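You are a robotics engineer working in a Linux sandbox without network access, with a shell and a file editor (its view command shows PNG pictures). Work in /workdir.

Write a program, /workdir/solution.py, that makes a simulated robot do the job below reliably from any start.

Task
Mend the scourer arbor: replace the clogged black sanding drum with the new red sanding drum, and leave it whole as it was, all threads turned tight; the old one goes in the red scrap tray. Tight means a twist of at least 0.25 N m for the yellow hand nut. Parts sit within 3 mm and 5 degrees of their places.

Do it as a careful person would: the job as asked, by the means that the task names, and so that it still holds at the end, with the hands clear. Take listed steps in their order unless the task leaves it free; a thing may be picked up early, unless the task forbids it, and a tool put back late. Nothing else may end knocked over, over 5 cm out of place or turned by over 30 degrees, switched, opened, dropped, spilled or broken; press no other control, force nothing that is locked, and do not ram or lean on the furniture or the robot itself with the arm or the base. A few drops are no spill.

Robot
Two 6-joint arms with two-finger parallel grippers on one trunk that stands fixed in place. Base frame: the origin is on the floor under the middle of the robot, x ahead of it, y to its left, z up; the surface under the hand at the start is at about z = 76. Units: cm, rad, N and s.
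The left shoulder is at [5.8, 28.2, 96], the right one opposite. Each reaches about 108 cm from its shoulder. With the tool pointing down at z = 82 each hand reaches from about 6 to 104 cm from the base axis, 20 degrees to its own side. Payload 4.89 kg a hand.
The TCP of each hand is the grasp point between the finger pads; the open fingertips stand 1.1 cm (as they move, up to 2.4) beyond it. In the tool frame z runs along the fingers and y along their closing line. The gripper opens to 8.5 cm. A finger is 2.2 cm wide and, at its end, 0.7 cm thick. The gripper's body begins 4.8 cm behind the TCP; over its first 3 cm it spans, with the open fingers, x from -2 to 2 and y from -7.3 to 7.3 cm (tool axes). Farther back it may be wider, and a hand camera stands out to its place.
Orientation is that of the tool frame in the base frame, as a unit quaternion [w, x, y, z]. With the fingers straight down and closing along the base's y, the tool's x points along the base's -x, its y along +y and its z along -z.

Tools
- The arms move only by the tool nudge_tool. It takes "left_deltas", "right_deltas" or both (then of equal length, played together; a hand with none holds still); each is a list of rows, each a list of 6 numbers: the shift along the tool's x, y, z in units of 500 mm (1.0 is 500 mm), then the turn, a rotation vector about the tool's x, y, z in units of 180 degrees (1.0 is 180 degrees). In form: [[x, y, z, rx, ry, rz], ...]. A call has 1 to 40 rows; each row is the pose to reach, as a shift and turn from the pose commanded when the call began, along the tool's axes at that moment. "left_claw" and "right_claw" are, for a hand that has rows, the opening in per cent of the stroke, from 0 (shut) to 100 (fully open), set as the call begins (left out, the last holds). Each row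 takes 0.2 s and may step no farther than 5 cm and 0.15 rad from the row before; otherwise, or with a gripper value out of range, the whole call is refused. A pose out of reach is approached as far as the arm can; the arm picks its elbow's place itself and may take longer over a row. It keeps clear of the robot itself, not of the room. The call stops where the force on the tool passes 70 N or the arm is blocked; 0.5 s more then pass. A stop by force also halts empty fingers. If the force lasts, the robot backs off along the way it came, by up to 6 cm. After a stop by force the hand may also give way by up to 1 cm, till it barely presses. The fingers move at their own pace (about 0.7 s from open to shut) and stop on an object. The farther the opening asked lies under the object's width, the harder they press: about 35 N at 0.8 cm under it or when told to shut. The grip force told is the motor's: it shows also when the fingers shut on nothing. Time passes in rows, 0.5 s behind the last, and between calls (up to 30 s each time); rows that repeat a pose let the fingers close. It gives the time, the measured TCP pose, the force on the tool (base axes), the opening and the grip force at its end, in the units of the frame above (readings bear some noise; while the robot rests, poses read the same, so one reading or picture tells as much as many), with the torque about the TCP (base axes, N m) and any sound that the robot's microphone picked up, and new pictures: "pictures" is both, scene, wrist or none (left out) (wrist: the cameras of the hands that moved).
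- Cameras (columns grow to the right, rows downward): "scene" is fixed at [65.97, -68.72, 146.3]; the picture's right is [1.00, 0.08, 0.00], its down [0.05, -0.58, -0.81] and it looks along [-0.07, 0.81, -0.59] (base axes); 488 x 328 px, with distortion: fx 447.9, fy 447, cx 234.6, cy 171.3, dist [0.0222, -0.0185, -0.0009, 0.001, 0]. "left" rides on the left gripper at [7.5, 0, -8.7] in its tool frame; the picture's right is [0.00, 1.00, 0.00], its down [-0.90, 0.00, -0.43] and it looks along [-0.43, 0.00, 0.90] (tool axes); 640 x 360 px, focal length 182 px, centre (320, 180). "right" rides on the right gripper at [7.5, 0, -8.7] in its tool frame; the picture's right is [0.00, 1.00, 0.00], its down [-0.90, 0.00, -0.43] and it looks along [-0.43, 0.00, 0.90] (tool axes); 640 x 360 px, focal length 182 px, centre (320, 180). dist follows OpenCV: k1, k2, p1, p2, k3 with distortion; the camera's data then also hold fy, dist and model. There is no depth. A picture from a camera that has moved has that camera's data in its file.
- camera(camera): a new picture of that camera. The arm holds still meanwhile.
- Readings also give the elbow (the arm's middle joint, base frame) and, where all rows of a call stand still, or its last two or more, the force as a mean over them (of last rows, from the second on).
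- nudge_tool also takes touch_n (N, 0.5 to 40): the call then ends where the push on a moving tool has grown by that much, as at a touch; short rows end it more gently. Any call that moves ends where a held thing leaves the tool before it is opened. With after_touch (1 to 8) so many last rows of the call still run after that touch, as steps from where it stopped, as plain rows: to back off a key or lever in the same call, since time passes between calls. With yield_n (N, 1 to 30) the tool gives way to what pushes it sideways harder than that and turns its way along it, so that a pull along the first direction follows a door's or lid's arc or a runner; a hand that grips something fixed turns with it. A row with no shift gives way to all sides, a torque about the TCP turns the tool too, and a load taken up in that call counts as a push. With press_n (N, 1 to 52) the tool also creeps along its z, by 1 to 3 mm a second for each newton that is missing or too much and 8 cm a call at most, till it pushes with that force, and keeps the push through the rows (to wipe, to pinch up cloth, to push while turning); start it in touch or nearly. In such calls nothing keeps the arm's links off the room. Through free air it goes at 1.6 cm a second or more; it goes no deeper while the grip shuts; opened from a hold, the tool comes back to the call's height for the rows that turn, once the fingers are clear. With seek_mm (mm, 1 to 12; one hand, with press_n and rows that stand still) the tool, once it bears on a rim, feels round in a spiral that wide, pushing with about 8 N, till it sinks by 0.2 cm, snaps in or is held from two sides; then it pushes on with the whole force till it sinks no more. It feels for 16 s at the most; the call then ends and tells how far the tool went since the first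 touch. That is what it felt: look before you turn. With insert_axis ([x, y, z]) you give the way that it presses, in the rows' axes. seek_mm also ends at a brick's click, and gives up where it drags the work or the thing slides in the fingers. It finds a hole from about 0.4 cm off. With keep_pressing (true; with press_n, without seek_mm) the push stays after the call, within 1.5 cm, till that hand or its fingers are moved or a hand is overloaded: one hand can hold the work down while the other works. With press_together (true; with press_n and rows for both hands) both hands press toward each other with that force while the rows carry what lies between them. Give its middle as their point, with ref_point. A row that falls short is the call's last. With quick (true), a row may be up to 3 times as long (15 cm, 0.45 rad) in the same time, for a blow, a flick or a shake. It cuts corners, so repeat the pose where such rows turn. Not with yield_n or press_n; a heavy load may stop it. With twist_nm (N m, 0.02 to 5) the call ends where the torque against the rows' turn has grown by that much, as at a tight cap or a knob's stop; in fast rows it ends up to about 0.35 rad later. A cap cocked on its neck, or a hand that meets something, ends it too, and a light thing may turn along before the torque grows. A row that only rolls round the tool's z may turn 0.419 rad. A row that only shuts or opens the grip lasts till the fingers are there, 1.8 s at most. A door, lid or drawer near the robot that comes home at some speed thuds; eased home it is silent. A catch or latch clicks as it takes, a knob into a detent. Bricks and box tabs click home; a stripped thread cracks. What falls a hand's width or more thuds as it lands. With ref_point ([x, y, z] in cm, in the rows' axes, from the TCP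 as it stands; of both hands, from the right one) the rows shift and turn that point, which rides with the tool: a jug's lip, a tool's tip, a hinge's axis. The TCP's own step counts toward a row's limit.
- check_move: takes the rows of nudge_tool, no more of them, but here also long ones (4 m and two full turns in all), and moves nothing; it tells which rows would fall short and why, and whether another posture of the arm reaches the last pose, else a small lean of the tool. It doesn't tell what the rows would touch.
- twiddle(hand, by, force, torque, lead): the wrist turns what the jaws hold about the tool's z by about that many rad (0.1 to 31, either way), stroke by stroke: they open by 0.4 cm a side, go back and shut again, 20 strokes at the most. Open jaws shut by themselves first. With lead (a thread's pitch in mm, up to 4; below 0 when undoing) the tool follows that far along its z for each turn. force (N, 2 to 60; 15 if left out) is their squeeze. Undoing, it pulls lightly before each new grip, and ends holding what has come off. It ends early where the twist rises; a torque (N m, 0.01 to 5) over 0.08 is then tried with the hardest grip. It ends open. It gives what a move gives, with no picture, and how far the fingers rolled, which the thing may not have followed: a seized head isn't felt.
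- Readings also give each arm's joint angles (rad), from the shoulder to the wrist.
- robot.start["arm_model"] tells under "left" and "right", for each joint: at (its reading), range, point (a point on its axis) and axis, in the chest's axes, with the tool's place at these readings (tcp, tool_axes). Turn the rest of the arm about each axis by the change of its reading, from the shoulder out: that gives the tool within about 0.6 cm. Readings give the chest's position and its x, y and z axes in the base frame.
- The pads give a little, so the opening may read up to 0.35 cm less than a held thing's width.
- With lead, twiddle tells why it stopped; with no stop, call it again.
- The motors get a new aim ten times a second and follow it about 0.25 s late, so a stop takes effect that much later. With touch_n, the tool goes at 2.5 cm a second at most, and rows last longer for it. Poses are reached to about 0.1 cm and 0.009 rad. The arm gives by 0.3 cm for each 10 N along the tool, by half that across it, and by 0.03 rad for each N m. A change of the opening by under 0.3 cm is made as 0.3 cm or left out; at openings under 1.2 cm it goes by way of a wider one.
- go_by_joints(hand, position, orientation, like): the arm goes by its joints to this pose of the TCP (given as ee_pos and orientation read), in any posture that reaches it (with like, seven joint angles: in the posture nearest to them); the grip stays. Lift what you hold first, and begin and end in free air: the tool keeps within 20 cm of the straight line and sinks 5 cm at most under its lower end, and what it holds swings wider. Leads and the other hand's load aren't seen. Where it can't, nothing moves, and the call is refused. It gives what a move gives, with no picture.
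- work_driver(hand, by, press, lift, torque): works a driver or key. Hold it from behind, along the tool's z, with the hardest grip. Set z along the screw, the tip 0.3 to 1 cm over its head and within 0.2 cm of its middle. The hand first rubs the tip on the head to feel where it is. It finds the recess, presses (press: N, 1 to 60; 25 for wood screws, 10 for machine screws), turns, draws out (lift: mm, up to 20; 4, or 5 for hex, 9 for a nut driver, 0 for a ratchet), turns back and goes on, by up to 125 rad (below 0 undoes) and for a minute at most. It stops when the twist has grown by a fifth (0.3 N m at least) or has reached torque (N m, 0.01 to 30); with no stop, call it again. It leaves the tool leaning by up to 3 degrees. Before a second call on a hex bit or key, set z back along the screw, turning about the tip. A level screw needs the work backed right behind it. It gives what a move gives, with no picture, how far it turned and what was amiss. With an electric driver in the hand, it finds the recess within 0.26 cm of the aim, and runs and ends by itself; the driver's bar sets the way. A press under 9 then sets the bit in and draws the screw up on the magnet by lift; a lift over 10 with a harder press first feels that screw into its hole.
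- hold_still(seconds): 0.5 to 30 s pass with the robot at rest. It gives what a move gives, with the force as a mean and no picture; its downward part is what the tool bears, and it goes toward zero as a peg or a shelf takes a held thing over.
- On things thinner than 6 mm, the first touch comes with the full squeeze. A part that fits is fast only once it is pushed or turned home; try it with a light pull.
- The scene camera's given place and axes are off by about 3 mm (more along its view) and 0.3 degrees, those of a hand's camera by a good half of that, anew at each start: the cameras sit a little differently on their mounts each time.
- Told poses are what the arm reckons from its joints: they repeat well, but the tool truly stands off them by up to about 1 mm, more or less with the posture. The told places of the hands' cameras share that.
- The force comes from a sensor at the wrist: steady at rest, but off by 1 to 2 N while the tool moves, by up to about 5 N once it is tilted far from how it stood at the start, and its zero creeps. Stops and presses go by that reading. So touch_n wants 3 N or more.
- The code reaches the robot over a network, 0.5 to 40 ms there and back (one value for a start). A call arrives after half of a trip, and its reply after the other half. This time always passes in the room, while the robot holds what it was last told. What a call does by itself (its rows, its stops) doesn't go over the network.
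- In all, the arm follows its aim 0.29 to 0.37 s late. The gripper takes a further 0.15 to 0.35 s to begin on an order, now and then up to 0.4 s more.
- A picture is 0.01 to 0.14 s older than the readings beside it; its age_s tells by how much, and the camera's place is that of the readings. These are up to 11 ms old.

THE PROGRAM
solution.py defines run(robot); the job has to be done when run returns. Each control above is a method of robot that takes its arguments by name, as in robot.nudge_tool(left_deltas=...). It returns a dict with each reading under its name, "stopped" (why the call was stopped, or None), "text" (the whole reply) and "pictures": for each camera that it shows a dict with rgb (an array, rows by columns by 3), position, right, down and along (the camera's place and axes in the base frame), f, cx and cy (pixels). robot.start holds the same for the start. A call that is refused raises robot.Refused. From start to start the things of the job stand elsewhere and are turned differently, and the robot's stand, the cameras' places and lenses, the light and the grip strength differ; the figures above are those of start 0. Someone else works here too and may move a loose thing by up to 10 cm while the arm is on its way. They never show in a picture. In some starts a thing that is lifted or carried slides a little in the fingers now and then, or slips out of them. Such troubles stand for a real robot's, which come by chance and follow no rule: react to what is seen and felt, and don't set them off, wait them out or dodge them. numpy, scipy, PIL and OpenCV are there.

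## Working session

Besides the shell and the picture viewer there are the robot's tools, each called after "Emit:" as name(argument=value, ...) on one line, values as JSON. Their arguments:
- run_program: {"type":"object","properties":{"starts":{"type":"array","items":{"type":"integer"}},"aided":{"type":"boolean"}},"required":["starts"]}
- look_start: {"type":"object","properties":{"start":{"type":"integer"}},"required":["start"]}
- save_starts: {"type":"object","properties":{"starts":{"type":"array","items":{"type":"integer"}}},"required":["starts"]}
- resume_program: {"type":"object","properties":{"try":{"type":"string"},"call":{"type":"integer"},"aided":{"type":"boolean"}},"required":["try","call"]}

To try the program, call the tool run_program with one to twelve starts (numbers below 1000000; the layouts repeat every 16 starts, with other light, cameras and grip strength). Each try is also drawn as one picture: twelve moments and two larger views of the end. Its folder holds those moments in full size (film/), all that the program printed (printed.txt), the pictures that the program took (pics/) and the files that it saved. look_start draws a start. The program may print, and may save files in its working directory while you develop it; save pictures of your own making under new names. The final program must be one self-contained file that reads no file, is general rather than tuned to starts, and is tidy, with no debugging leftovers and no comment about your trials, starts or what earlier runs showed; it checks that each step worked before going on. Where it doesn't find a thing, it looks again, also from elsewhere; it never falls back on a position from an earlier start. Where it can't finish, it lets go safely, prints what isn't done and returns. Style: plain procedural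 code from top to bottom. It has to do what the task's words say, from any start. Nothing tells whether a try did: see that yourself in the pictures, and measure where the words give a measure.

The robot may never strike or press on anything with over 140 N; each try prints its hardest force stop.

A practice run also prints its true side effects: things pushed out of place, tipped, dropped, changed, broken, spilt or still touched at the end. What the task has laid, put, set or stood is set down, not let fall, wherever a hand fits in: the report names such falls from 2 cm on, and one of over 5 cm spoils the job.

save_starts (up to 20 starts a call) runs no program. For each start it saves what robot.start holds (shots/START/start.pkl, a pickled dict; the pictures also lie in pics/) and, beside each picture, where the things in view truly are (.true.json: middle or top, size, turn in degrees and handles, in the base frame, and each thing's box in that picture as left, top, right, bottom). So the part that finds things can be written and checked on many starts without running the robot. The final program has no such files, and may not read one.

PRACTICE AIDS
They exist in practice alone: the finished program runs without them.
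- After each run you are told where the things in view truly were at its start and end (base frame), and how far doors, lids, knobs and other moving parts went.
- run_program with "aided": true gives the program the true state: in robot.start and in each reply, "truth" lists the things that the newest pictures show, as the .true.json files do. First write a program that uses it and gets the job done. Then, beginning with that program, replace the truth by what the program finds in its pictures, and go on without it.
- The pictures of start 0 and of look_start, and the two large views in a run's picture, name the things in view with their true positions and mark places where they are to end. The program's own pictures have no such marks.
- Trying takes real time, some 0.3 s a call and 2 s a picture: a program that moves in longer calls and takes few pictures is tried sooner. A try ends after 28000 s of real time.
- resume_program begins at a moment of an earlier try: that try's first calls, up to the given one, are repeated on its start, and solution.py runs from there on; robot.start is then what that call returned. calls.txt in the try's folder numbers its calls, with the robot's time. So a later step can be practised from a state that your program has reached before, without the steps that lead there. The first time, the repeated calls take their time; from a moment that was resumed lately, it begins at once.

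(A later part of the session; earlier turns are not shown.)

View /workdir/pics/m.png

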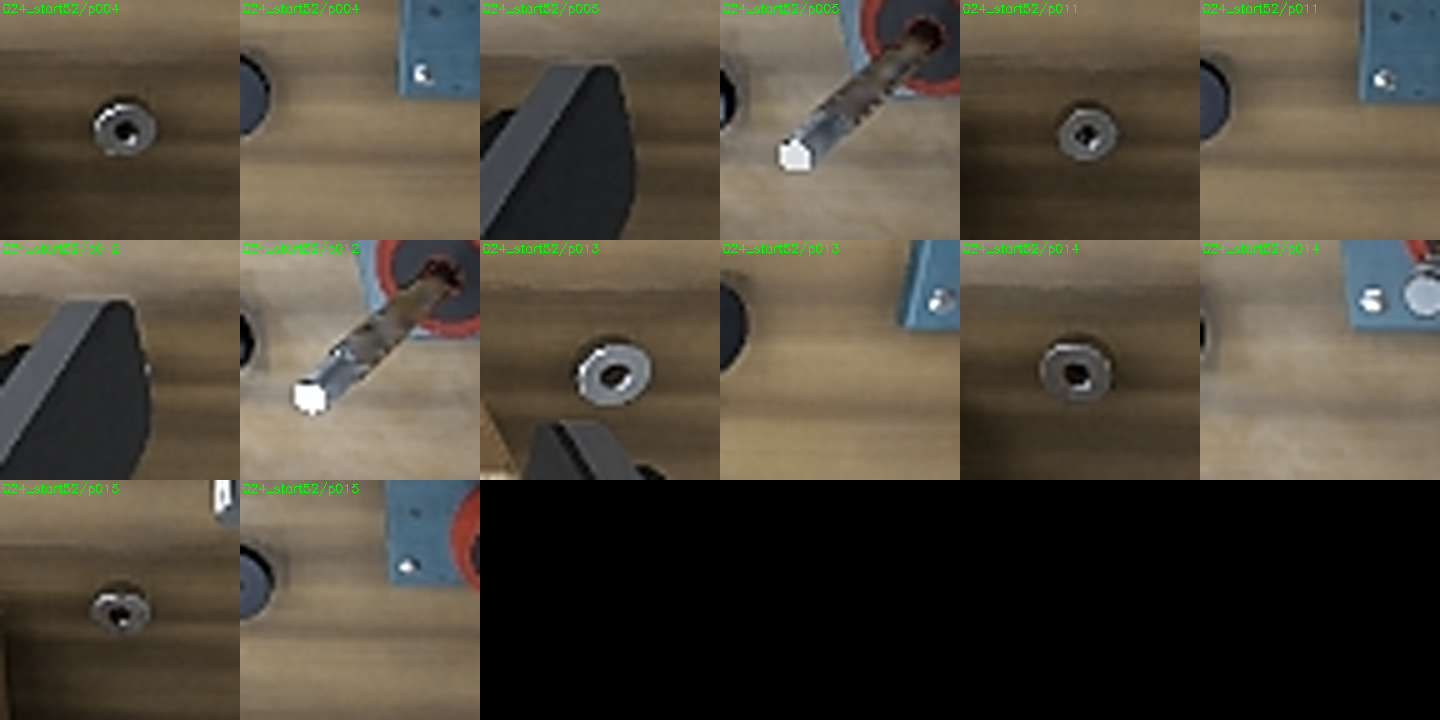

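```bash
cd /workdir && ls dev runs | head -100 && wc -l dev/main.py && sed -n 1,330p dev/main.py
```

```text
dev:
cal0.py
col.py
col2.py
crops.py
geo.py
handgeo.py
inject.py
inject_nut.py
kin.py
last.py
lib0.py
lib1.py
main.py
main_v1.py
main_v2.py
mkresume.py
mont.py
ortho.py
resume.py
showmaps.py
stat_aim.py
stat_face.py
stat_thread.py
strip_tail.py
t1.py
t2.py
t3.py
t4.py
t5.py
t6.py
t7.py
t_bad.py
tail.py
test_askew.py
test_far.py
test_hand.py
test_loose.py
test_park.py
test_rod.py
test_vis.py
tr.sh
vis0.py

runs:
002_start0
003_start0
004_start0
005_start0
006_start0
007_start0
007_start1
007_start14
008_start0
008_start1
008_start14
008_start2
010_start0
010_start3
011_start4
011_start5
012_start4
012_start5
013_start1
013_start2
013_start4
013_start5
013_start6
013_start7
013_start8
013_start9
014_start10
014_start11
014_start12
014_start13
014_start14
014_start15
015_start16
015_start17
015_start18
015_start19
015_start20
015_start21
016_start22
016_start23
016_start24
016_start25
016_start26
016_start27
017_start28
017_start30
017_start33
018_start36
018_start37
018_start38
018_start39
018_start40
018_start41
018_start42
018_start43
1025 dev/main.py
"""Mends the scourer arbor with the right arm.

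The nut and the parts under it are taken off and parked on the bench, the clogged drum goes
into the scrap tray, and the stack is rebuilt on the new drum and screwed tight.
Lengths are in cm and angles in degrees. A part's place is the middle of its foot.
"""
import itertools

import cv2
import numpy as np
from scipy import ndimage
from scipy.optimize import least_squares
from scipy.spatial.transform import Rotation

UP = np.array([0.0, 0.0, 1.0])
BENCH = 76.0
SHOULDER = np.array([5.8, -28.2])
ARM_BASE = np.array([6.0, -42.0, 0.0])  # the axis of the arm's first joint
REACH = 87.0  # the wrist moves freely within this distance of it
WRIST_RADIUS = 8.5
WOOD = np.array([0.17, -0.29, 4.7])  # log red/green, log blue/green and log brightness
ROD = 16.3  # height of the rod's end and of the tight nut's top
THREAD_START = 15.3  # height of the nut's foot where its thread begins to bite
SEATED = 0.9  # a part seen less than this over its seat is taken to rest on it
PITCH_MM = 1.5
TWIST = 0.4
OPEN = 8.5
HOVER = 4.5
TRIES = 9

# A posture is the hand's yaw and tilt. The low parts are held aslant, so the rod passes the palm.
UPRIGHT = (-90.0, 0.0)
SLANTED = (-90.0, 45.0)
LEAN = -25.0  # this tilt keeps the wrist off the arbor when a part lies at its foot
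QUARTER_TURN = (-35.0, 55.0)  # between these tilts the hand can swing close to the bench

# seat: height of the foot on the arbor. rims: radii of the edges on the top face. bands: radii
# and colours on the top face. low: height of the fingertips over the foot. squeeze: how far the
# jaws are set under the width; little for soft parts, whose hole would close up.
NUT = dict(width=3.8, height=1.9, seat=14.4, rims=(1.81, 0.55), bands=((1.2, "yellow"),), hole=(0.05, 0.25),
           posture=UPRIGHT, low=0.45, squeeze=1.0)
FLANGE = dict(width=4.2, height=1.0, seat=13.4, rims=(2.02, 0.65), bands=((1.4, "dark"),), hole=(-0.5, -0.2),
              posture=UPRIGHT, low=0.22, squeeze=1.0)
FELT = dict(width=5.6, height=2.0, seat=11.4, rims=(2.6, 0.6), bands=((1.3, "pale"), (2.1, "pale")), hole=(0.05, 0.25),
            posture=UPRIGHT, low=0.3, squeeze=0.5)
SPACER = dict(width=3.2, height=1.2, rims=(1.57, 0.62), bands=((1.1, "pale"),), hole=(0.05, 0.25), low=0.22, squeeze=1.0)
DRUM = dict(width=5.6, height=3.0, seat=3.6, posture=SLANTED, low=0.3)
PARTS = {
    "nut": NUT,
    "nut's hub": dict(NUT, rims=(1.1, 0.55)),  # it shows only when the nut lies upside down
    "flange": FLANGE,
    "felt bob": FELT,
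    "upper spacer": dict(SPACER, seat=10.2, posture=UPRIGHT),
    "blue drum": dict(DRUM, width=5.0, height=2.4, seat=7.8, rims=(1.57, 2.12, 0.6),
                      bands=((1.95, "blue"),), hole=(0.05, 0.2), squeeze=0.5),
    "lower spacer": dict(SPACER, seat=6.6, posture=SLANTED),
    "old drum": dict(DRUM, rims=(2.45, 0.65), bands=((1.2, "dark"), (2.1, "dark")), hole=(-0.5, -0.2), squeeze=1.0),
    "new drum": dict(DRUM, rims=(1.84, 2.38, 0.6), bands=((2.25, "red"),), hole=(0.05, 0.2), squeeze=0.5),
}
KNOB = 1.25  # thickness of the nut's knurled part, above its hub
KEPT = ["nut", "flange", "felt bob", "upper spacer", "blue drum", "lower spacer"]
TRAY_RADIUS, TRAY_HEIGHT, TRAY_FLOOR = 8.0, 3.0, 0.4
PLATE_HEIGHT = 1.0
PARKING_RING = 15.0  # parts wait about this far from the arbor, which leaves room around its plate
UNSEEN_HEIGHT = 12.0  # assumed for whatever stands beyond the part of the bench that was seen
FINGER_ROW = 203  # the fingers show below this row of the hand camera's picture
HELD_ROW, PALM_ROW = 172, 280  # and a held drum and the palm below these
VIEWPOINTS = [(-4, -10, 32), (-4, 14, 30), (4, -24, 28), (3, 4, 27), (-12, -2, 32)]

now = {}


class Trouble(Exception):
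    """A step didn't work; it can be tried again after a new look."""


class Failed(Exception):
    """The job can't be finished."""


# ---------------------------------------------------------------- moving

def call(control, **arguments):
    now["reply"] = getattr(now["robot"], control)(**arguments)
    return now["reply"]


def pose(hand="right"):
    w, x, y, z = now["reply"][hand + "_orientation"]
    return np.array(now["reply"][hand + "_ee_pos"], float), Rotation.from_quat([x, y, z, w]).as_matrix()


def tool_axes(posture):
    return Rotation.from_euler("ZY", posture, degrees=True).as_matrix() @ np.diag([-1.0, 1.0, -1.0])


def read_posture():
    """The hand's yaw, counted on past a half turn as the wrist is wound, and its tilt."""
    axes = pose()[1]
    joints = now["reply"]["right_joint angles"]
    yaw = np.degrees(np.arctan2(-axes[0, 1], axes[1, 1]))
    yaw += 360 * round((np.degrees(joints[0] - joints[-1]) - yaw) / 360)
    return np.array([yaw, np.degrees(np.arctan2(axes[2, 0], -axes[2, 2]))])


def fingertip(opening):
    """How far the fingertips stand beyond the TCP; they swing forward as they close."""
    return np.sqrt(5.67 ** 2 - (opening / 2 - 0.55) ** 2) - 3.2


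def gripping():
    return now["reply"]["right_grip_force"] > 1.2 and now["reply"]["right_gripper_width"] > 2.5


def play(rows, **options):
    """Runs rows on the right arm. Tells whether they ended at a touch that was asked for."""
    stopped = call("nudge_tool", right_deltas=[list(map(float, row)) for row in rows], **options)["stopped"] or ""
    if "left the tool" in stopped:
        call("hold_still", seconds=1.5)
    if now["held"] and not gripping():
        raise Trouble("it slipped out of the fingers")
    if "blocked" in stopped or (stopped and not options):
        raise Trouble("the arm was stopped on its way")
    return bool(stopped)


def follow(stops, step):
    """Goes in straight lines from stop to stop; each is a place of the TCP and a posture."""
    way = [np.r_[pose()[0], read_posture()]]
    for place, posture in stops:
        stop = np.r_[place, posture]
        count = int(max(np.linalg.norm((stop - way[-1])[:3]) / step, np.linalg.norm((stop - way[-1])[3:]) / 7.5)) + 1
        way += [*np.linspace(way[-1], stop, count + 1)[1:], stop]
    for part in np.array_split(way[1:], (len(way) - 2) // 23 + 1):
        start, axes = pose()
        turns = [Rotation.from_matrix(axes.T @ tool_axes(point[3:])).as_rotvec() for point in part]
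        play(np.c_[(part[:, :3] - start) @ axes / 50, np.array(turns) / np.pi])


def move(target, posture, step=3.5):
    follow([(target, posture)], step)


def shift(way, step, **options):
    """Shifts the hand without turning it. Tells whether it ended at a touch."""
    count = min(int(np.linalg.norm(way) / step) + 1, 38)
    rows = [np.r_[pose()[1].T @ way * k / count / 50, 0, 0, 0] for k in range(1, count + 1)]
    return play(rows + rows[-1:], **options)


def set_jaws(opening):
    now["held"] = None
    play(np.zeros((4, 6)), right_claw=float(np.clip(100 * opening / OPEN, 0, 100)))


def clear_left_arm():
    start, axes = pose("left")
    way = axes.T @ (np.array([30.0, 40.0, BENCH + 46]) - start)
    count = int(np.linalg.norm(way) / 3.5) + 1
    call("nudge_tool", left_deltas=[[*(way * k / count / 50), 0, 0, 0] for k in range(1, count + 1)])


# ---------------------------------------------------------------- keeping clear of things

def hand_points(opening):
    """Points that fill slices through the fingers, the palm, the camera and the wrist (tool axes)."""
    half = opening / 2
    slices = [(fingertip(opening), -1.1, 1.1, half + 0.7), (-1.5, -1.3, 1.3, half + 1.8),
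              (-4.8, -2, 2, half + 3.1), (-8, -2, 2, half + 3.1), (-8, -5.6, 9.7, 3.8),
              (-12, -5.6, 9.7, 3.8), (-17, -5, 5, 5), (-23, -5, 5, 5)]
    return np.array([(x, y, z) for z, back, front, side in slices
                     for x in np.linspace(back, front, int(front - back) // 2 + 2)
                     for y in np.linspace(-side, side, 7)])


def cells_of(places):
    """Where places lie in the maps of the bench."""
    return tuple(np.clip(np.round(places - now["arbor"])[..., :2].astype(int) + 60, 0, 120).T)


def from_plate(places):
    """How far places lie outside the outline of the arbor's plate; below zero on it."""
    axes, sides = now["plate"]
    return (np.abs((places - now["arbor"])[..., :2] @ axes) - sides / 2).max(axis=-1)


def intrusions(tcp, posture, opening, margin, but=None):
    """How deep the points of the hand would lie under the tops of known things near them, and of unseen ones."""
    points = tcp + hand_points(opening) @ tool_axes(posture).T
    known = np.where(from_plate(points) < margin, PLATE_HEIGHT, -np.inf)
    discs = [(now["arbor"], 2.8, ROD)]
    discs += [(place, PARTS[name]["width"] / 2, PARTS[name]["height"])
              for name, place in now["places"].items() if name != but]
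    if now["tray"] is not None and but != "tray":
        discs.append((now["tray"], TRAY_RADIUS - margin, TRAY_HEIGHT))
    for centre, radius, height in discs:
        near = distance(points, centre) < radius + margin
        known[near] = np.maximum(known[near], height)
    unseen = np.where(now["beyond"][cells_of(points)] > 0, UNSEEN_HEIGHT, -np.inf)
    return now["arbor"][2] + np.array([known, unseen]) - points[:, 2]


def wrist_shortfall(tcp, posture):
    """How much too low the wrist would be; its joints stand out toward the robot and to the right."""
    fingers = tool_axes(posture)[:, 2]
    last = tcp - 24.2 * fingers
    x, y, _ = last - ARM_BASE
    bearing = np.arctan2(y, x) - np.arcsin(min(13.4 / np.hypot(x, y), 1))
    right = np.array([np.sin(bearing), -np.cos(bearing), 0])
    back = np.cross(fingers, right)
    middle = last + 10 * back / np.linalg.norm(back)
    joints = np.vstack([np.linspace(last, middle, 4), np.linspace(middle, middle + 12.7 * right, 4)])
    tops = np.clip(now["beyond"][cells_of(joints)], TRAY_HEIGHT, UNSEEN_HEIGHT)
    tops[distance(joints, now["arbor"]) < WRIST_RADIUS + 2] = ROD
    return (now["arbor"][2] + tops + WRIST_RADIUS - joints[:, 2]).max()


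def travel(target, posture):
    """Goes up as far as is needed to clear everything on the way, across, and down."""
    start, begin = pose()[0], read_posture()
    opening = now["reply"]["right_gripper_width"]
    level = now["arbor"][2] + HOVER + 2
    for share in np.linspace(0, 1, 25):
        tcp, between = np.r_[start[:2] + share * (target - start)[:2], level], begin + share * (posture - begin)
        level += max(0, 2.7 + intrusions(tcp, between, opening, 2.0).max(), 1 + wrist_shortfall(tcp, between))
    stops = [(np.r_[start[:2], level], begin)] if level > start[2] + 0.3 else []
    if level > target[2] + 0.3:
        stops.append((np.r_[target[:2], level], posture))
    follow(stops + [(target, posture)], 3.0 if now["held"] else 3.5)


def grip_offset(name, tilt):
    """Where the foot of a well held part is, from the TCP, in the tool's axes."""
    part = PARTS[name]
    tip = np.array([-1.1 * tilt / 45, 0.0, fingertip(part["width"])])
    height = part["low"] + (1.1 - abs(tip[0])) * np.sin(np.radians(abs(tilt)))
    return tip - tool_axes((0, tilt)).T @ UP * height


def grip_point(name, place, posture):
    return place - tool_axes(posture) @ grip_offset(name, posture[1])


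def crowding(name, place, posture, but=None):
    """Zero where the arm reaches a part at this place and the open hand has room around it."""
    tcp = grip_point(name, place, posture)
    stretch = distance(tcp - 28 * tool_axes(posture)[:, 2], ARM_BASE) - REACH
    known, unseen = np.maximum(intrusions(tcp, posture, PARTS[name]["width"] + 2, 0.8, but or name) + 0.5, 0)
    return known.sum() + unseen.sum() / 20 + 50 * max(stretch, 0) + 1000 * (wrist_shortfall(tcp, posture) > 0)


def postures_at(place, tilt):
    """The postures of one tilt that the wrist can take at a place, those first that turn a carried part least."""
    bearing = np.degrees(np.arctan2(place[1] - SHOULDER[1], place[0] - SHOULDER[0]))
    best = read_posture()[0] if now["held"] else UPRIGHT[0]
    yaws = sorted(range(-135, -89, 15) if tilt > 10 else range(-180, 211, 15), key=lambda yaw: abs(yaw - best))
    return [(float(yaw), tilt) for yaw in yaws if abs(yaw - bearing) < 162]


def free_yaw(name, place, tilts):
    """A yaw at which the hand has room around a part in each of these tilts, or None."""
    return next((yaw for yaw, _ in postures_at(place, max(tilts))
                 if all(crowding(name, place, (yaw, tilt)) == 0 for tilt in tilts)), None)


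def parking_spots(name, tilts):
    """A few bare spots near the arbor, each with a yaw at which the hand has room there in these tilts."""
    arbor = now["arbor"]
    spots = grid(arbor, 30, 1.0)
    disc = np.vstack([ring(radius, 0, 20) for radius in (1, 2.5, 4, 5)])
    spots = spots[share_of(now["overview"], "wood", spots, disc) > 0.93]
    spots = spots[(distance(spots, ARM_BASE) < REACH) & (from_plate(spots) > 4.5)]
    costs = np.abs(distance(spots, arbor) - PARKING_RING) - 5 * np.sqrt(now["inland"][cells_of(spots)])
    costs += 2 * np.maximum(now["beyond"][cells_of(spots)] + 10, 0)
    for place in now["places"].values():
        costs += 8 * np.maximum(9.5 - distance(spots, place), 0)
    chosen = []
    for spot in spots[np.argsort(costs)]:
        if all(distance(spot, other) > 8 for other, _ in chosen) and (yaw := free_yaw(name, spot, tilts)) is not None:
            chosen.append((spot, yaw))
            if len(chosen) == 3:
                break
    return chosen


# ---------------------------------------------------------------- seeing

def ramp(values, zero, one):
    return np.clip((values - zero) / (one - zero), 0, 1)


def distance(places, place):
    return np.linalg.norm((places - place)[..., :2], axis=-1)


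def ring(radius, height, count=16):
    angles = np.arange(count) * 2 * np.pi / count
    return np.c_[radius * np.cos(angles), radius * np.sin(angles), np.full(count, float(height))]


def grid(centre, span, step):
    offsets = np.arange(-span, span + step / 2, step)
    return centre + np.stack(np.meshgrid(offsets, offsets, [0.0], indexing="ij"), -1).reshape(-1, 3)


def placed_camera(picture, mount):
    """A picture's camera, corrected by a shift and a turn of its mount."""
    axes = np.array([picture["right"], picture["down"], picture["along"]], float)
    return dict(position=picture["position"] + mount[:3] @ axes,
                axes=Rotation.from_rotvec(mount[3:]).as_matrix() @ axes,
                focal=picture["f"], centre=np.array([picture["cx"], picture["cy"]]))


def analyse(picture):
    """A picture's camera, its edges, and how well each pixel fits each colour of the job."""
    rgb = cv2.GaussianBlur(picture["rgb"].astype(np.float32), (0, 0), 0.5)
    logs = np.log(rgb + 4)
    tint = np.dstack([logs[..., 0] - logs[..., 1], logs[..., 2] - logs[..., 1], logs.mean(axis=2)])
    red, blue, light = np.moveaxis(tint - now["wood"].astype(np.float32), 2, 0)
    grey = ramp(blue - red, 0.14, 0.26) * ramp(red, -0.42, -0.32) * ramp(red, 0.2, 0.1)
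    wood = ramp(np.abs(blue - red - 0.15 * light), 0.32, 0.24) * ramp(np.abs(red), 0.2, 0.13)
    colours = dict(wood=wood,
                   yellow=ramp(blue, -0.14, -0.3) * ramp(np.abs(red), 0.28, 0.18),
                   red=ramp(red, 0.2, 0.38),
                   blue=ramp(blue - red, 0.8, 1.05),
                   teal=ramp(red, -0.24, -0.32) * ramp(blue, 0.15, 0.28) * ramp(blue, 0.65, 0.55),
                   pale=grey * ramp(light, -0.4, -0.12), dark=grey * ramp(light, -0.12, -0.35),
                   light=light, tint=tint)
    slopes = [cv2.Sobel(np.sqrt(rgb + 10), -1, *order, ksize=1) / 2 for order in ((1, 0), (0, 1))]
    return dict(placed_camera(picture, now["mount"]), picture=picture, colours=colours, slopes=slopes)
```

```bash
cd /workdir && sed -n 330,700p dev/main.py
```

```text
    return dict(placed_camera(picture, now["mount"]), picture=picture, colours=colours, slopes=slopes)


def look():
    return analyse(now["robot"].camera(camera="right")["pictures"]["right"])


def project(view, points):
    local = (points - view["position"]) @ view["axes"].T
    return view["focal"] * local[..., :2] / np.maximum(local[..., 2:], 1e-3) + view["centre"]


def sample(image, pixels):
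    """An image's values at a table of pixel positions; zero outside it."""
    pixels = np.clip(pixels - 0.5, -9, 9999).astype(np.float32)
    return np.concatenate([cv2.remap(image, pixels[k:k + 30000], None, cv2.INTER_LINEAR)
                           for k in range(0, len(pixels), 30000)])


def share_of(view, colour, places, points):
    """For each place, the mean of a colour over points that are given from that place."""
    return sample(view["colours"][colour], project(view, places[:, None] + points)).mean(axis=1)


def hide_fingers(view, gap=0):
    """Blanks the rows that show the hand, but for a gap of so many columns between the open fingers."""
    for colour in view["colours"].values():
        colour[FINGER_ROW:, :320 - gap // 2] = colour[FINGER_ROW:, 320 + gap // 2:] = colour[PALM_ROW:] = 0
    return view


def face_match(view, name, places):
    """For each place, how well the picture shows the colours of the part's top face there."""
    part = PARTS[name]
    return np.min([share_of(view, colour, places, ring(radius, part["height"]))
                   for radius, colour in part["bands"]], axis=0)


def rim_strength(view, name, places):
    """For each place and each point on the part's rims, the slope of the picture across the rim."""
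    part = PARTS[name]
    points = np.vstack([ring(radius, part["height"], round(28 * radius)) for radius in part["rims"]])
    middle = places.mean(axis=0)
    along = project(view, middle + points + 0.01 * np.cross(UP, points)) - project(view, middle + points)
    along /= np.linalg.norm(along, axis=1, keepdims=True)
    pixels = project(view, places[:, None] + points)
    across = sample(view["slopes"][0], pixels) * along[:, 1:] - sample(view["slopes"][1], pixels) * along[:, :1]
    return np.linalg.norm(across, axis=2)


def fit_part(view, name, guess, span, depth=0.0):
    """The place near a guess, and within depth of its height, where the rims lie best on the edges."""
    sight = guess + UP * PARTS[name]["height"] - view["position"]
    ways = np.array([[1, 0, 0], [0, 1, 0], 5 * sight / abs(sight[2])])
    step, sideways, deep = 0.08, round(span / 0.08), round(depth / 0.4)
    place = guess
    for _ in range(4):
        offsets = itertools.product(*[range(-count, count + 1) for count in (sideways, sideways, deep)])
        places = place + step * np.array(list(offsets)) @ ways
        place = places[np.sqrt(rim_strength(view, name, places)).mean(axis=1).argmax()]
        step, sideways, deep = step / 2.2, 2, 2 if depth else 0
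    return place if (rim_strength(view, name, place[None]) > 0.3).mean() > 0.6 else None


def on_ground(places):
    """The same places at the height of the bench, the arbor's plate or the tray's floor."""
    heights = PLATE_HEIGHT * (from_plate(places) < 0) + TRAY_FLOOR * in_tray(places)
    return np.c_[places[:, :2], now["arbor"][2] + heights]


def find_loose(view, name, places):
    """The best of these places for a part lying flat, by its face, its hole and the ground around, or None."""
    part = PARTS[name]
    places = on_ground(places)
    places = places[(face_match(view, name, places) > 0.6) & (distance(places, now["arbor"]) > 2.5)]
    if len(places) == 0:
        return None

    def on_ring(colour, radius, height=part["height"]):
        return sample(view["colours"][colour], project(view, places[:, None] + ring(radius, height)))

    band = on_ring("tint", part["bands"][-1][0])
    own = band.mean(axis=1, keepdims=True)
    uneven = np.linalg.norm(band - own, axis=2).mean(axis=1)
    outline = ramp(np.linalg.norm(on_ring("tint", part["width"] / 2 + 0.6) - own, axis=2), 0.08, 0.2).mean(axis=1)
    darker = np.sort(on_ring("light", 1.1), axis=1)[:, 2] - on_ring("light", 0.15).mean(axis=1)
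    grounds = [("wood", True), ("teal", from_plate(places) < 4)]
    if now["tray"] is not None:
        grounds.append(("red", distance(places, now["tray"]) < 12))
    ground = np.max([on_ring(colour, part["width"] / 2 + 0.6, height).T * near
                     for colour, near in grounds for height in (0, part["height"])], axis=0).mean(axis=0)
    scores = (face_match(view, name, places) * ramp(darker, *part["hole"]) * ramp(outline, 0.55, 0.85)
              * ramp(ground, 0.5, 0.8) * ramp(uneven, 0.4, 0.2))
    scores -= 0.3 * (now["beyond"][cells_of(places)] > 0)  # among other things, only a clear match counts
    best = np.argmax(scores + 0.1 * darker - 0.3 * uneven)
    return places[best] if scores[best] > 0.5 else None


def find_on_rod(view, name, highest):
    """The part's place on the arbor's rod, up to a height, or None."""
    heights = np.arange(PARTS[name]["seat"] - 0.3, highest, 0.05)
    places = now["arbor"] + heights[:, None] * UP
    strength = rim_strength(view, name, places)
    scores = np.sqrt(strength).mean(axis=1) * (face_match(view, name, places) > 0.62)
    best = scores.argmax()
    return places[best] if scores[best] > 0 and (strength[best] > 0.3).mean() > 0.5 else None


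def colour_map(view, colour, height, step):
    """Where a colour is, seen from above at a height, on a grid around the arbor; and that grid."""
    places = grid(now["arbor"] + UP * height, 60, step)
    places = places.reshape(round(np.sqrt(len(places))), -1, 3)
    return sample(view["colours"][colour], project(view, places)) > 0.5, places


def largest_patch(view, colour, height, step):
    seen, places = colour_map(view, colour, height, step)
    labels = ndimage.label(ndimage.binary_opening(seen))[0]
    largest = 1 + np.bincount(labels.ravel(), minlength=2)[1:].argmax()
    return ndimage.binary_fill_holes(labels == largest), places


def contrast(view, places, patch):
    """How much a patch of a grid of places differs in tint from what lies around it."""
    around = ndimage.binary_dilation(patch, iterations=4) & ~ndimage.binary_dilation(patch, iterations=2)
    inner, outer = (sample(view["colours"]["tint"], project(view, places[area][:, None])) for area in (patch, around))
    return np.median(np.linalg.norm(outer - np.median(inner, axis=0), axis=2))


def find_askew(view, name):
    """Patches on the bench with the part's colour and size, however it lies.

    Gives the place of each and, for a part on its side, the hand's yaw that spans its width.
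    """
    part, eye = PARTS[name], view["position"]
    seen, places = colour_map(view, part["bands"][-1][1], 1.5, 0.2)
    known = [(now["arbor"] + UP * z, 2.8 if z < part["seat"] else 0.7) for z in range(3, 17)]
    known += [(place + UP * PARTS[other]["height"], PARTS[other]["width"] / 2)
              for other, place in now["places"].items() if other != name]
    for centre, radius in known:
        scale = (places[0, 0, 2] - eye[2]) / (centre[2] - eye[2])
        seen &= distance(places, eye + scale * (centre - eye)) > scale * radius + 0.2
    labels, count = ndimage.label(ndimage.binary_opening(ndimage.binary_fill_holes(seen), iterations=2))
    found = []
    for label in range(1, count + 1):
        middle, sides, turn = cv2.minAreaRect(places[labels == label][:, :2].astype(np.float32))
        place = np.r_[middle, now["arbor"][2]]
        fits = 0.8 < max(sides) / part["width"] < 1.3 and min(sides) > 0.7 * part["height"]
        if fits and now["inland"][cells_of(place)] > 2 and contrast(view, places, labels == label) > 0.25:
            on_side = min(sides) < (part["width"] + part["height"]) / 2
            found.append((place, turn + 90 * (sides[0] > sides[1]) if on_side else None))
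    return found


def note_tray(view, last_row=FINGER_ROW):
    """Renews the tray's place and the hand's yaw that spans its length, if it shows whole above a row."""
    patch, places = largest_patch(view, "red", TRAY_HEIGHT / 2, 0.25)
    if patch.any():
        centre, sides, turn = cv2.minAreaRect(places[patch][:, :2].astype(np.float32))
        pixels = project(view, places[patch])
        whole = pixels.min() > 2 and pixels[:, 0].max() < 638 and pixels[:, 1].max() < last_row - 2
        if whole and 8.5 < min(sides) and 11.5 < max(sides) < 19:
            now["tray"], now["tray yaw"] = np.r_[centre, now["arbor"][2]], turn + 90 * (sides[0] > sides[1])


def in_tray(places):
    return now["tray"] is not None and distance(places, now["tray"]) < 4.5


def find_arbor(views):
    """The arbor's rough place, from its plate, its blue drum and its nut, or None."""
    places = grid(np.array([60.0, 0.0, BENCH]), 45, 0.75)
    scores = [share_of(view, "teal", places, ring(4.3, PLATE_HEIGHT))
              + share_of(view, "yellow", places, ring(1.1, ROD, 8))
              + share_of(view, "blue", places, ring(1.0, 9.0, 8)) / 2
              + share_of(view, "wood", places, ring(9.5, 0)) / 2 for view in views]
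    best = np.sum(scores, axis=0).argmax()
    return places[best] if np.max(scores, axis=0)[best] > 1.25 else None


# ---------------------------------------------------------------- measuring the arbor and the bench

def locate_arbor():
    """Finds the arbor roughly, confirms it from above, and takes the bench's colour from that picture."""
    guess = find_arbor([analyse(picture) for picture in now["robot"].start["pictures"].values()])
    stands = itertools.cycle([(55, -15), (45, 5), (68, -5), (40, -25), (60, 15)])
    for _ in range(8):
        move(np.r_[next(stands), BENCH + 34] if guess is None else guess + VIEWPOINTS[0], (0, 0))
        view = hide_fingers(look())
        earlier, guess = guess, find_arbor([view])
        if earlier is not None and guess is not None and distance(guess, earlier) < 5:
            around = np.vstack([ring(radius, 0, 40) for radius in (9, 11, 13)])
            now["wood"] = np.median(sample(view["colours"]["tint"], project(view, guess + around[None]))[0], axis=0)
            now["arbor"] = guess
            return
    raise Failed("the arbor was not found")


def sight_nut(target, posture, span):
    """Looks at the tight nut from a pose. Gives the picture and the nut's place by that picture."""
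    for aside in (0, 0.6, -0.6):
        move(target + (aside, aside, abs(aside)), posture)
        view = look()
        places = grid(now["arbor"] + UP * PARTS["nut"]["seat"], span, 0.15)
        match = face_match(view, "nut", places)
        nut = fit_part(view, "nut", places[match >= 0.9 * match.max()].mean(axis=0), 0.6, 0.4 * span)
        if nut is not None:
            return view, nut
    raise Failed("the nut was not seen on the arbor")


def measure_arbor():
    """Feels the nut's height, and sights it from several sides to learn how the camera sits on the hand."""
    seat = UP * PARTS["nut"]["seat"]
    for height, span in ((27, 4), (23, 1.5)):
        now["arbor"] = sight_nut(now["arbor"] + UP * height, (0, 0), span)[1] - seat
    set_jaws(1.6)
    move(now["arbor"] + UP * (ROD + 5.5), (0, 0))
    if not (feel_down(4, force=3) or feel_down(4, force=3)):
        raise Failed("the nut was not felt")
    now["arbor"][2] = pose()[0][2] - fingertip(1.6) - ROD
    shift(UP * 2.5, 1.5)
    set_jaws(OPEN)
    sights = [sight_nut(now["arbor"] + UP * (ROD + 4.5), (yaw, 0), 1) for yaw in (80, 0, -90)]
    for posture in (SLANTED, UPRIGHT):
        for height in (3.5, 0.3):
            sights.append(sight_nut(grip_point("nut", now["arbor"] + seat + UP * height, posture), posture, 1))
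        shift(UP * 3.5, 2)
    top = UP * PARTS["nut"]["height"]
    pixels = [project(view, nut + top) for view, nut in sights]

    def misfits(unknown):
        centre, mount = unknown[:3], unknown[3:]
        errors = [project(placed_camera(view["picture"], mount), centre + top) - pixel
                  for (view, _), pixel in zip(sights, pixels)]
        return np.r_[np.ravel(errors) / 0.4, mount[:3] / 0.2, mount[3:] / 0.004,
                     (centre - now["arbor"] - seat)[2] / 0.04]

    solved = least_squares(misfits, np.r_[now["arbor"] + seat, np.zeros(6)], loss="soft_l1", f_scale=2).x
    now["mount"] = solved[3:]
    now["arbor"][:2] = solved[:2]
    for posture, (view, _) in ((SLANTED, sights[-3]), (UPRIGHT, sights[-1])):
        nut = fit_part(analyse(view["picture"]), "nut", now["arbor"] + seat, 0.5)
        if nut is None:
            raise Failed("the views of the nut don't agree")
        now["rod"][posture] = nut - seat


def map_bench():
    """Notes the plate's outline, how far inside the bench each place is, and how far beyond the clear space."""
    move(now["arbor"] + VIEWPOINTS[0], (0, 0))
    view = hide_fingers(look())
    teal, places = colour_map(view, "teal", PLATE_HEIGHT, 0.25)
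    offsets = (places - now["arbor"])[ndimage.binary_opening(teal) & (distance(places, now["arbor"]) < 9)]
    if len(offsets) < 300:
        raise Failed("the arbor's plate was not seen")
    _, sides, turn = cv2.minAreaRect(offsets[:, :2].astype(np.float32))
    now["plate"] = Rotation.from_euler("z", turn, degrees=True).as_matrix()[:2, :2], np.array(sides) + 0.3
    bench = largest_patch(view, "wood", 0, 1.0)[0]
    now["inland"] = ndimage.distance_transform_edt(bench)
    clear = np.maximum.accumulate(bench[::-1], axis=0)[::-1]  # the bench in view, and the air before it
    now["beyond"] = ndimage.distance_transform_edt(~clear) - ndimage.distance_transform_edt(clear)


def on_bench(view):
    """The places of a fine grid that the picture shows to lie on the bench."""
    bench, places = largest_patch(view, "wood", 0, 0.35)
    near = ndimage.distance_transform_edt(~bench) * 0.35 < 2
    return places[near | in_tray(places)]


def find_parts(view, name):
    """Renews the places of the loose parts from a picture. Tells whether it shows the named part."""
    places = now["places"]
    found = {other: find_loose(view, other, grid(place, 1.4, 0.35)) for other, place in places.items()}
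    places.update({other: place for other, place in found.items() if place is not None})
    for other in dict.fromkeys([name, *places] if now["on rod"] is None else places):
        if found.get(other) is None:
            spots = on_bench(view)
            for third, place in places.items():
                spots = spots[distance(spots, place) < 13 if third == other else distance(spots, place) > 3.2]
            found[other] = find_loose(view, other, spots)
            if found[other] is not None:
                places[other] = found[other]
    return now["on rod"] is not None or found[name] is not None


def tried_at(place):
    """The yaws of the grips that have been tried at a place for the present part."""
    return [yaw for earlier, yaw in now["tried"] if distance(earlier, place) < 2]


def survey(name):
    """Finds the tray and the loose parts anew, and looks from more places until it sees the named part."""
    now.update({"on rod": None, "askew": False})
    views = []
    for viewpoint in VIEWPOINTS:
        travel(now["arbor"] + viewpoint, (0, 0))
        if now["reply"]["right_gripper_width"] < OPEN - 0.5:
            set_jaws(OPEN)
        views.append(hide_fingers(look(), gap=124))
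        note_tray(views[-1])
        if len(views) == 1:
            now["overview"] = views[0]
            if name not in now["places"] and len(tried_at(now["arbor"])) < 3:
                now["on rod"] = find_on_rod(views[0], name, PARTS[name]["seat"] + 1.3)
        if find_parts(views[-1], name) and now["tray"] is not None:
            return
    if now["tray"] is None:
        raise Failed("the tray was not found")
    patches = np.array([place for view in views for place, _ in find_askew(view, name)]).reshape(-1, 3)
    patches = [place for place in patches if (distance(patches, place) < 2).sum() > 1 and len(tried_at(place)) < 4]
    if patches:
        now["places"][name], now["askew"] = min(patches, key=lambda place: len(tried_at(place))), True
        return
    now["places"].pop(name, None)
    now["on rod"] = find_on_rod(views[0], name, ROD + 0.5)
    if now["on rod"] is None:
        raise Failed(f"the {name} was not found")


# ---------------------------------------------------------------- handling a part

def held_place():
    tcp, axes = pose()
    return tcp + axes @ now["offset"]


def close_on(name, place):
    part = PARTS[name]
    for _ in range(2):
        set_jaws(part["width"] - part["squeeze"])
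        if gripping() and now["reply"]["right_gripper_width"] < part["width"] + 0.4:
            tcp, axes = pose()
            now["held"], now["offset"] = name, axes.T @ (place - tcp) * (1, 0, 1)
            now["level"] = 5.0 * round(read_posture()[1] / 5)  # the hand's tilt at which the part lies flat
            now["places"].pop(name, None)
            return
    set_jaws(part["width"] + 1.5)
    raise Trouble("the fingers did not close on it")


def see_grip():
    """Sees where the held part sits between the fingers. Tells whether it was seen."""
    view, expected = look(), held_place()
    seen = fit_part(view, now["held"], expected, 1.2, 1.6)
    if seen is None:
        return False
    sight = seen + UP * PARTS[now["held"]]["height"] - view["position"]
    sight /= -sight[2]
    level = seen + sight * (seen[2] - expected[2])
    # Seen from the side, a slide down the fingers shows as a shift; from above, only in the part's size.
    if np.linalg.norm(sight[:2]) > 0.4:
        slide, least = (expected - level)[:2] @ sight[:2] / (sight[:2] @ sight[:2]), 0.33
    else:
        slide, least = expected[2] - seen[2], 0.9
    tcp, axes = pose()
    now["offset"] = axes.T @ (level + sight * slide * (abs(slide) > least) - tcp)
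    return True


def feel_down(way, step=0.12, force=3.5):
    """Lowers the hand by way or until it touches. Tells whether it touched."""
    return way > 0.02 and shift(-UP * way, step, touch_n=force)


def hover_over(name, posture):
    """Brings the open hand over a part that lies flat. Gives the picture from there and the part's exact place."""
    place = now["places"][name]
    now["tried"].append((place, posture[0]))
    travel(grip_point(name, place, posture) + UP * HOVER, posture)
```

```bash
cd /workdir && sed -n 700,1040p dev/main.py
```

```text
    travel(grip_point(name, place, posture) + UP * HOVER, posture)
    set_jaws(PARTS[name]["width"] + 2)
    view = look()
    place = find_loose(view, name, grid(place, 2, 0.2))
    place = None if place is None else fit_part(view, name, place, 0.6)
    if place is None:
        raise Trouble("it is not where it was seen")
    return view, place


def grasp(name, place, target, posture):
    """Comes down to a place of the TCP and closes the fingers on a part there."""
    move(target + UP * (HOVER - 1), posture)
    if feel_down(pose()[0][2] - target[2], 0.35, 5):
        raise Trouble("the fingers met something on the way down")
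    close_on(name, place)


def pick(name, place, posture):
    """Takes a part off the bench with a grip that is true enough to fit it."""
    grasp(name, place, grip_point(name, place, posture), posture)
    shift(UP * 1.5, 0.5)
    if not see_grip() or np.linalg.norm(now["offset"] - grip_offset(name, posture[1])) > 0.6:
        raise Trouble("it sits badly in the fingers")


def gather(name):
    """Takes up a loose part by feel, however it lies, after a look from straight above."""
    width, rough = PARTS[name]["width"], now["places"][name]
    travel(rough + (0, -7.5, ROD + 8), UPRIGHT)
    patches = [patch for patch in find_askew(hide_fingers(look()), name) if distance(patch[0], rough) < 3]
    place, across = min(patches, key=lambda patch: distance(patch[0], rough), default=(rough, None))
    on_side = across is not None
    if in_tray(place) and not on_side:
        across = now["tray yaw"]

    def apart(yaw, other):
        return abs((yaw - other + 90) % 180 - 90)

    def cost(posture):
        repeats = sum(apart(posture[0], yaw) < 25 for yaw in tried_at(place))
        misfit = 0 if across is None else apart(posture[0], across)
        return crowding(name, place, posture) + 4 * repeats + misfit + abs(posture[1]) / 20

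    tilts = (0.0, LEAN) if on_side else (0.0, LEAN, SLANTED[1])
    posture = min((posture for tilt in tilts for posture in postures_at(place, tilt)), key=cost)
    now["tried"].append((place, posture[0]))
    travel(grip_point(name, place, posture) + UP * (ROD + 5), posture)
    set_jaws(width + 2.4)
    if feel_down(ROD + 5 - HOVER, 0.5, 4):
        raise Trouble("the hand met something on the way down")
    feel_down(HOVER + 1.5, 0.25, 4)
    shift(UP * (fingertip(width) - fingertip(width + 2.4) + 0.2), 0.5)
    close_on(name, np.r_[place[:2], (pose()[0] + tool_axes(posture) @ grip_offset(name, posture[1]))[2]])
    if on_side:
        now["level"] = SLANTED[1]
    shift(UP * 3.5, 0.5)


def set_down(place, posture, play_room, leeway):
    """Lowers the held part onto a place and lets go. Keeps hold and tells so if it touches too early."""
    name = now["held"]
    travel(place + UP * HOVER - tool_axes(posture) @ now["offset"], posture)
    see_grip()
    touched = feel_down(held_place()[2] - place[2] - 0.8, 0.4) or feel_down(2.5)
    if not touched or held_place()[2] - place[2] > leeway:
        shift(UP * 3, 1)
        return False
    now["places"][name], now["tried"] = np.r_[held_place()[:2], place[2]], []
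    set_jaws(PARTS[name]["width"] + play_room)
    shift(UP * HOVER, 1.5)
    return True


def park(later=()):
    """Puts the held part down where the hand will have room to take it again, also in the later tilts."""
    name, tilt = now["held"], now["level"]
    spots = parking_spots(name, {tilt, PARTS[name]["posture"][1], *later})
    for (spot, yaw), leeway in zip(itertools.cycle(spots), (0.9, 2.0, 3.5)):
        if set_down(spot, (yaw, tilt), 1.6, leeway):
            return
    raise Failed(f"no place was found to put the {name} down")


def turn_nut_over(place):
    """Rights the upturned nut by two quarter turns, standing it on its rim between them."""
    yaw = free_yaw("nut", place, QUARTER_TURN)
    if yaw is None:
        gather("nut")
        park(QUARTER_TURN)
        return
    begin, end = [(yaw, tilt) for tilt in QUARTER_TURN]
    heights = KNOB / 2, NUT["width"] / 2, NUT["height"] - KNOB / 2
    for corner, before, after in zip((0.8, -0.7), heights, heights[1:]):
        # The knob's middle is held near the corner of the pads that comes closest to the bench.
        knob = np.array([corner, 0, fingertip(NUT["width"]) - 0.25])
        target = place + UP * before - tool_axes(begin) @ knob
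        travel(target + UP * HOVER, begin)
        grasp("nut", place, target, begin)
        shift(UP * 3, 0.5)
        move(place + UP * (after + 2.5) - tool_axes(end) @ knob, end, 1.0)
        if not feel_down(3.5):
            raise Trouble("it did not come to rest on the bench")
        set_jaws(NUT["width"] + 2)
        shift(UP * HOVER, 1.5)
    now["tried"] = []


def scrap():
    """Sets the held drum into the tray, after a last look at the tray from close by."""
    tilt = now["level"]
    travel(now["tray"] + (0, -12, ROD + 5), (-90, tilt))
    note_tray(look(), HELD_ROW)
    place = now["tray"] + UP * TRAY_FLOOR
    posture = min(postures_at(place, tilt), key=lambda posture: crowding("old drum", place, posture, "tray"))
    if tilt != 0 and crowding("old drum", place, posture, "tray") > 0:
        park()
    elif set_down(place, posture, 0.8, 1.2):
        now["scrapped"] = True
    else:
        raise Trouble("it did not come to rest on the tray's floor")


def seen_seated(name):
    return now["on rod"] is not None and now["on rod"][2] - now["arbor"][2] < PARTS[name]["seat"] + SEATED


def grip_on_rod(name):
    part = PARTS[name]
    posture, rod = part["posture"], now["rod"][part["posture"]]
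    place = rod + UP * (part["seat"] if seen_seated(name) else now["on rod"][2] - rod[2])
    target = grip_point(name, place, posture)
    now["tried"].append((place, posture[0]))
    travel(grip_point(name, rod + UP * (ROD + 2), posture), posture)
    set_jaws(part["width"] + 2)
    if feel_down(pose()[0][2] - target[2] - 0.6, 0.5, 5) or feel_down(pose()[0][2] - target[2], 0.15, 5):
        if pose()[0][2] > target[2] + 0.25:
            raise Trouble("the fingers met something on the way down")
    close_on(name, place)


def lift_off_rod():
    """Draws the held part up off the rod. Tells whether it came free."""
    way = now["arbor"][2] + ROD + 1 - held_place()[2]
    return way < 0 or not shift(UP * way, 0.45, touch_n=12)


def aim_at_rod(name):
    """Brings the held part's hole over the end of the rod."""
    posture = PARTS[name]["posture"]
    over = now["rod"][posture] + UP * (ROD + 0.7)
    travel(over + UP * 2 - tool_axes(posture) @ now["offset"], posture)
    for _ in range(4):
        if not see_grip():
            raise Trouble("it is not seen between the fingers")
        miss = over - held_place()
        if np.linalg.norm(miss[:2]) < 0.04 and abs(miss[2]) < 0.5:
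            return
        shift(miss, 1)


def thread_on(name):
    """Lowers the held part along the rod until it rests, feeling for the hole where it catches."""
    height = THREAD_START if name == "nut" else PARTS[name]["seat"]
    rest = now["arbor"][2] + height
    stages = ((max(ROD - 3 - height, 0.7), 0.13), (0.7, 0.4), (-2.0, 0.12))
    gap = np.inf
    for _ in range(6):
        if not any(feel_down(held_place()[2] - rest - until, step) for until, step in stages):
            raise Trouble("it met nothing on the way down")
        earlier, gap = gap, held_place()[2] - rest
        if gap < 0.35:
            return
        if gap > earlier - 0.8:
            break
        play(np.zeros((3, 6)), press_n=7, seek_mm=4, insert_axis=[float(v) for v in pose()[1].T @ -UP])
    if gap > 1.6 or name == "nut":
        raise Trouble("it does not slide down the rod")


def unscrew():
    for _ in range(5):
        if call("twiddle", hand="right", by=-31, lead=-PITCH_MM, force=30)["stopped"]:
            break
    close_on("nut", now["rod"][UPRIGHT] + UP * THREAD_START)


def tighten():
    """Screws the nut down, then turns it on by hair's breadths and notes the twist that it bears."""
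    now["held"] = None
    for _ in range(5):
        if call("twiddle", hand="right", by=31, lead=PITCH_MM, force=30, torque=TWIST)["stopped"]:
            break
    idle = now["reply"]["right_wrist_torque"][2]
    close_on("nut", now["rod"][UPRIGHT] + UP * PARTS["nut"]["seat"])
    for _ in range(40):
        now["twist"] = call("hold_still", seconds=0.5)["right_wrist_torque"][2] - idle
        if now["twist"] > 0.33:
            return
        play([[0, 0, 0, 0, 0, 0.004 / np.pi]] * 2)


def let_go():
    """Puts down whatever is still held, as safely as can be, and lifts the hand."""
    for _ in range(3):
        name, now["held"] = now["held"], None
        try:
            call("hold_still", seconds=1.5)
            if name and gripping():
                now["held"] = name
                on_rod = distance(held_place(), now["arbor"]) < 2
                if lift_off_rod() if on_rod else held_place()[2] > now["arbor"][2] + 2.5:
                    park()
                else:
                    feel_down(ROD, 0.4)
                    set_jaws(PARTS[name]["width"] + 1.6)
            shift(UP * 3, 1)
            return
        except Trouble:
            continue


# ---------------------------------------------------------------- the job

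def take_off(name):
    if now["on rod"] is None:
        gather(name)
    else:
        grip_on_rod(name)
        if name == "nut":
            unscrew()
        if not lift_off_rod():
            raise Trouble("it binds on the rod")
    if name == "old drum":
        scrap()
    else:
        park()


def is_off(name):
    if name not in now["places"]:
        return False
    if name == "old drum":
        # One that fell into the tray is taken up and set down properly, if the fingers can get at it.
        return in_tray(now["places"][name]) and (now["scrapped"] or len(now["tried"]) > 2)
    return from_plate(now["places"][name]) > PARTS[name]["width"] / 2 + 0.5 and not now["askew"]


def fetch(name):
    """Brings a loose part over the rod and tells so; one that lies badly for that is only laid out anew."""
    place, tilt = now["places"][name], PARTS[name]["posture"][1]
    yaw = free_yaw(name, place, [tilt])
    if yaw is None or tried_at(place) or not is_off(name):
        take_off(name)
        return False
    view, place = hover_over(name, (yaw, tilt))
    if name == "nut" and (upturned := fit_part(view, "nut's hub", place, 0.8)) is not None:
        turn_nut_over(upturned)
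        return False
    pick(name, place, (yaw, tilt))
    aim_at_rod(name)
    return True


def put_on(name):
    if now["on rod"] is None:
        if not fetch(name):
            return
    elif name == "nut" or seen_seated(name):
        grip_on_rod(name)
    else:
        take_off(name)
        return
    thread_on(name)
    if name == "nut":
        tighten()
    set_jaws(PARTS[name]["width"] + 1.6)
    now["fitted"] = name


def is_on(name):
    """Whether the part has been both felt and seen on its seat, and the nut is tight."""
    return now["fitted"] == name and seen_seated(name) and (name != "nut" or now["twist"] > 0.3)


def work_on(name, action, is_done):
    """Repeats an action on a part, each time after a new look, until a look shows it done."""
    now["tried"] = []
    for _ in range(TRIES):
        survey(name)
        if is_done(name):
            return
        try:
            action(name)
        except Trouble as trouble:
            print(f"The {name}: {trouble}. Looking again.")
            let_go()
    survey(name)
    if not is_done(name):
        raise Failed(f"the {name} could not be brought to its place")


def run(robot):
    now.clear()
    now.update(robot=robot, reply=robot.start, wood=WOOD, mount=np.zeros(6), rod={}, places={},
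               tried=[], tray=None, held=None, fitted=None, scrapped=False, twist=0.0)
    steps = [(f"take off the {name}", name, take_off, is_off) for name in KEPT]
    steps.append(("put the old drum in the tray", "old drum", take_off, is_off))
    steps += [(f"fit the {name}", name, put_on, is_on) for name in ["new drum"] + KEPT[::-1]]
    steps.append(("see that the old drum is in the tray", "old drum", take_off, is_off))
    try:
        clear_left_arm()
        locate_arbor()
        measure_arbor()
        map_bench()
        survey("new drum")
        while steps:
            work_on(*steps[0][1:])
            steps.pop(0)
        print(f"Done: the arbor is whole, its nut bears {now['twist']:.2f} N m, and the old drum is in the tray.")
    except (Failed, Trouble, robot.Refused) as reason:
        print(f"Stopped: {reason}. Not done: {'; '.join(step[0] for step in steps)}.")
        try:
            let_go()
        except (Failed, robot.Refused) as reason:
            print(f"The hand could not let go: {reason}.")
```

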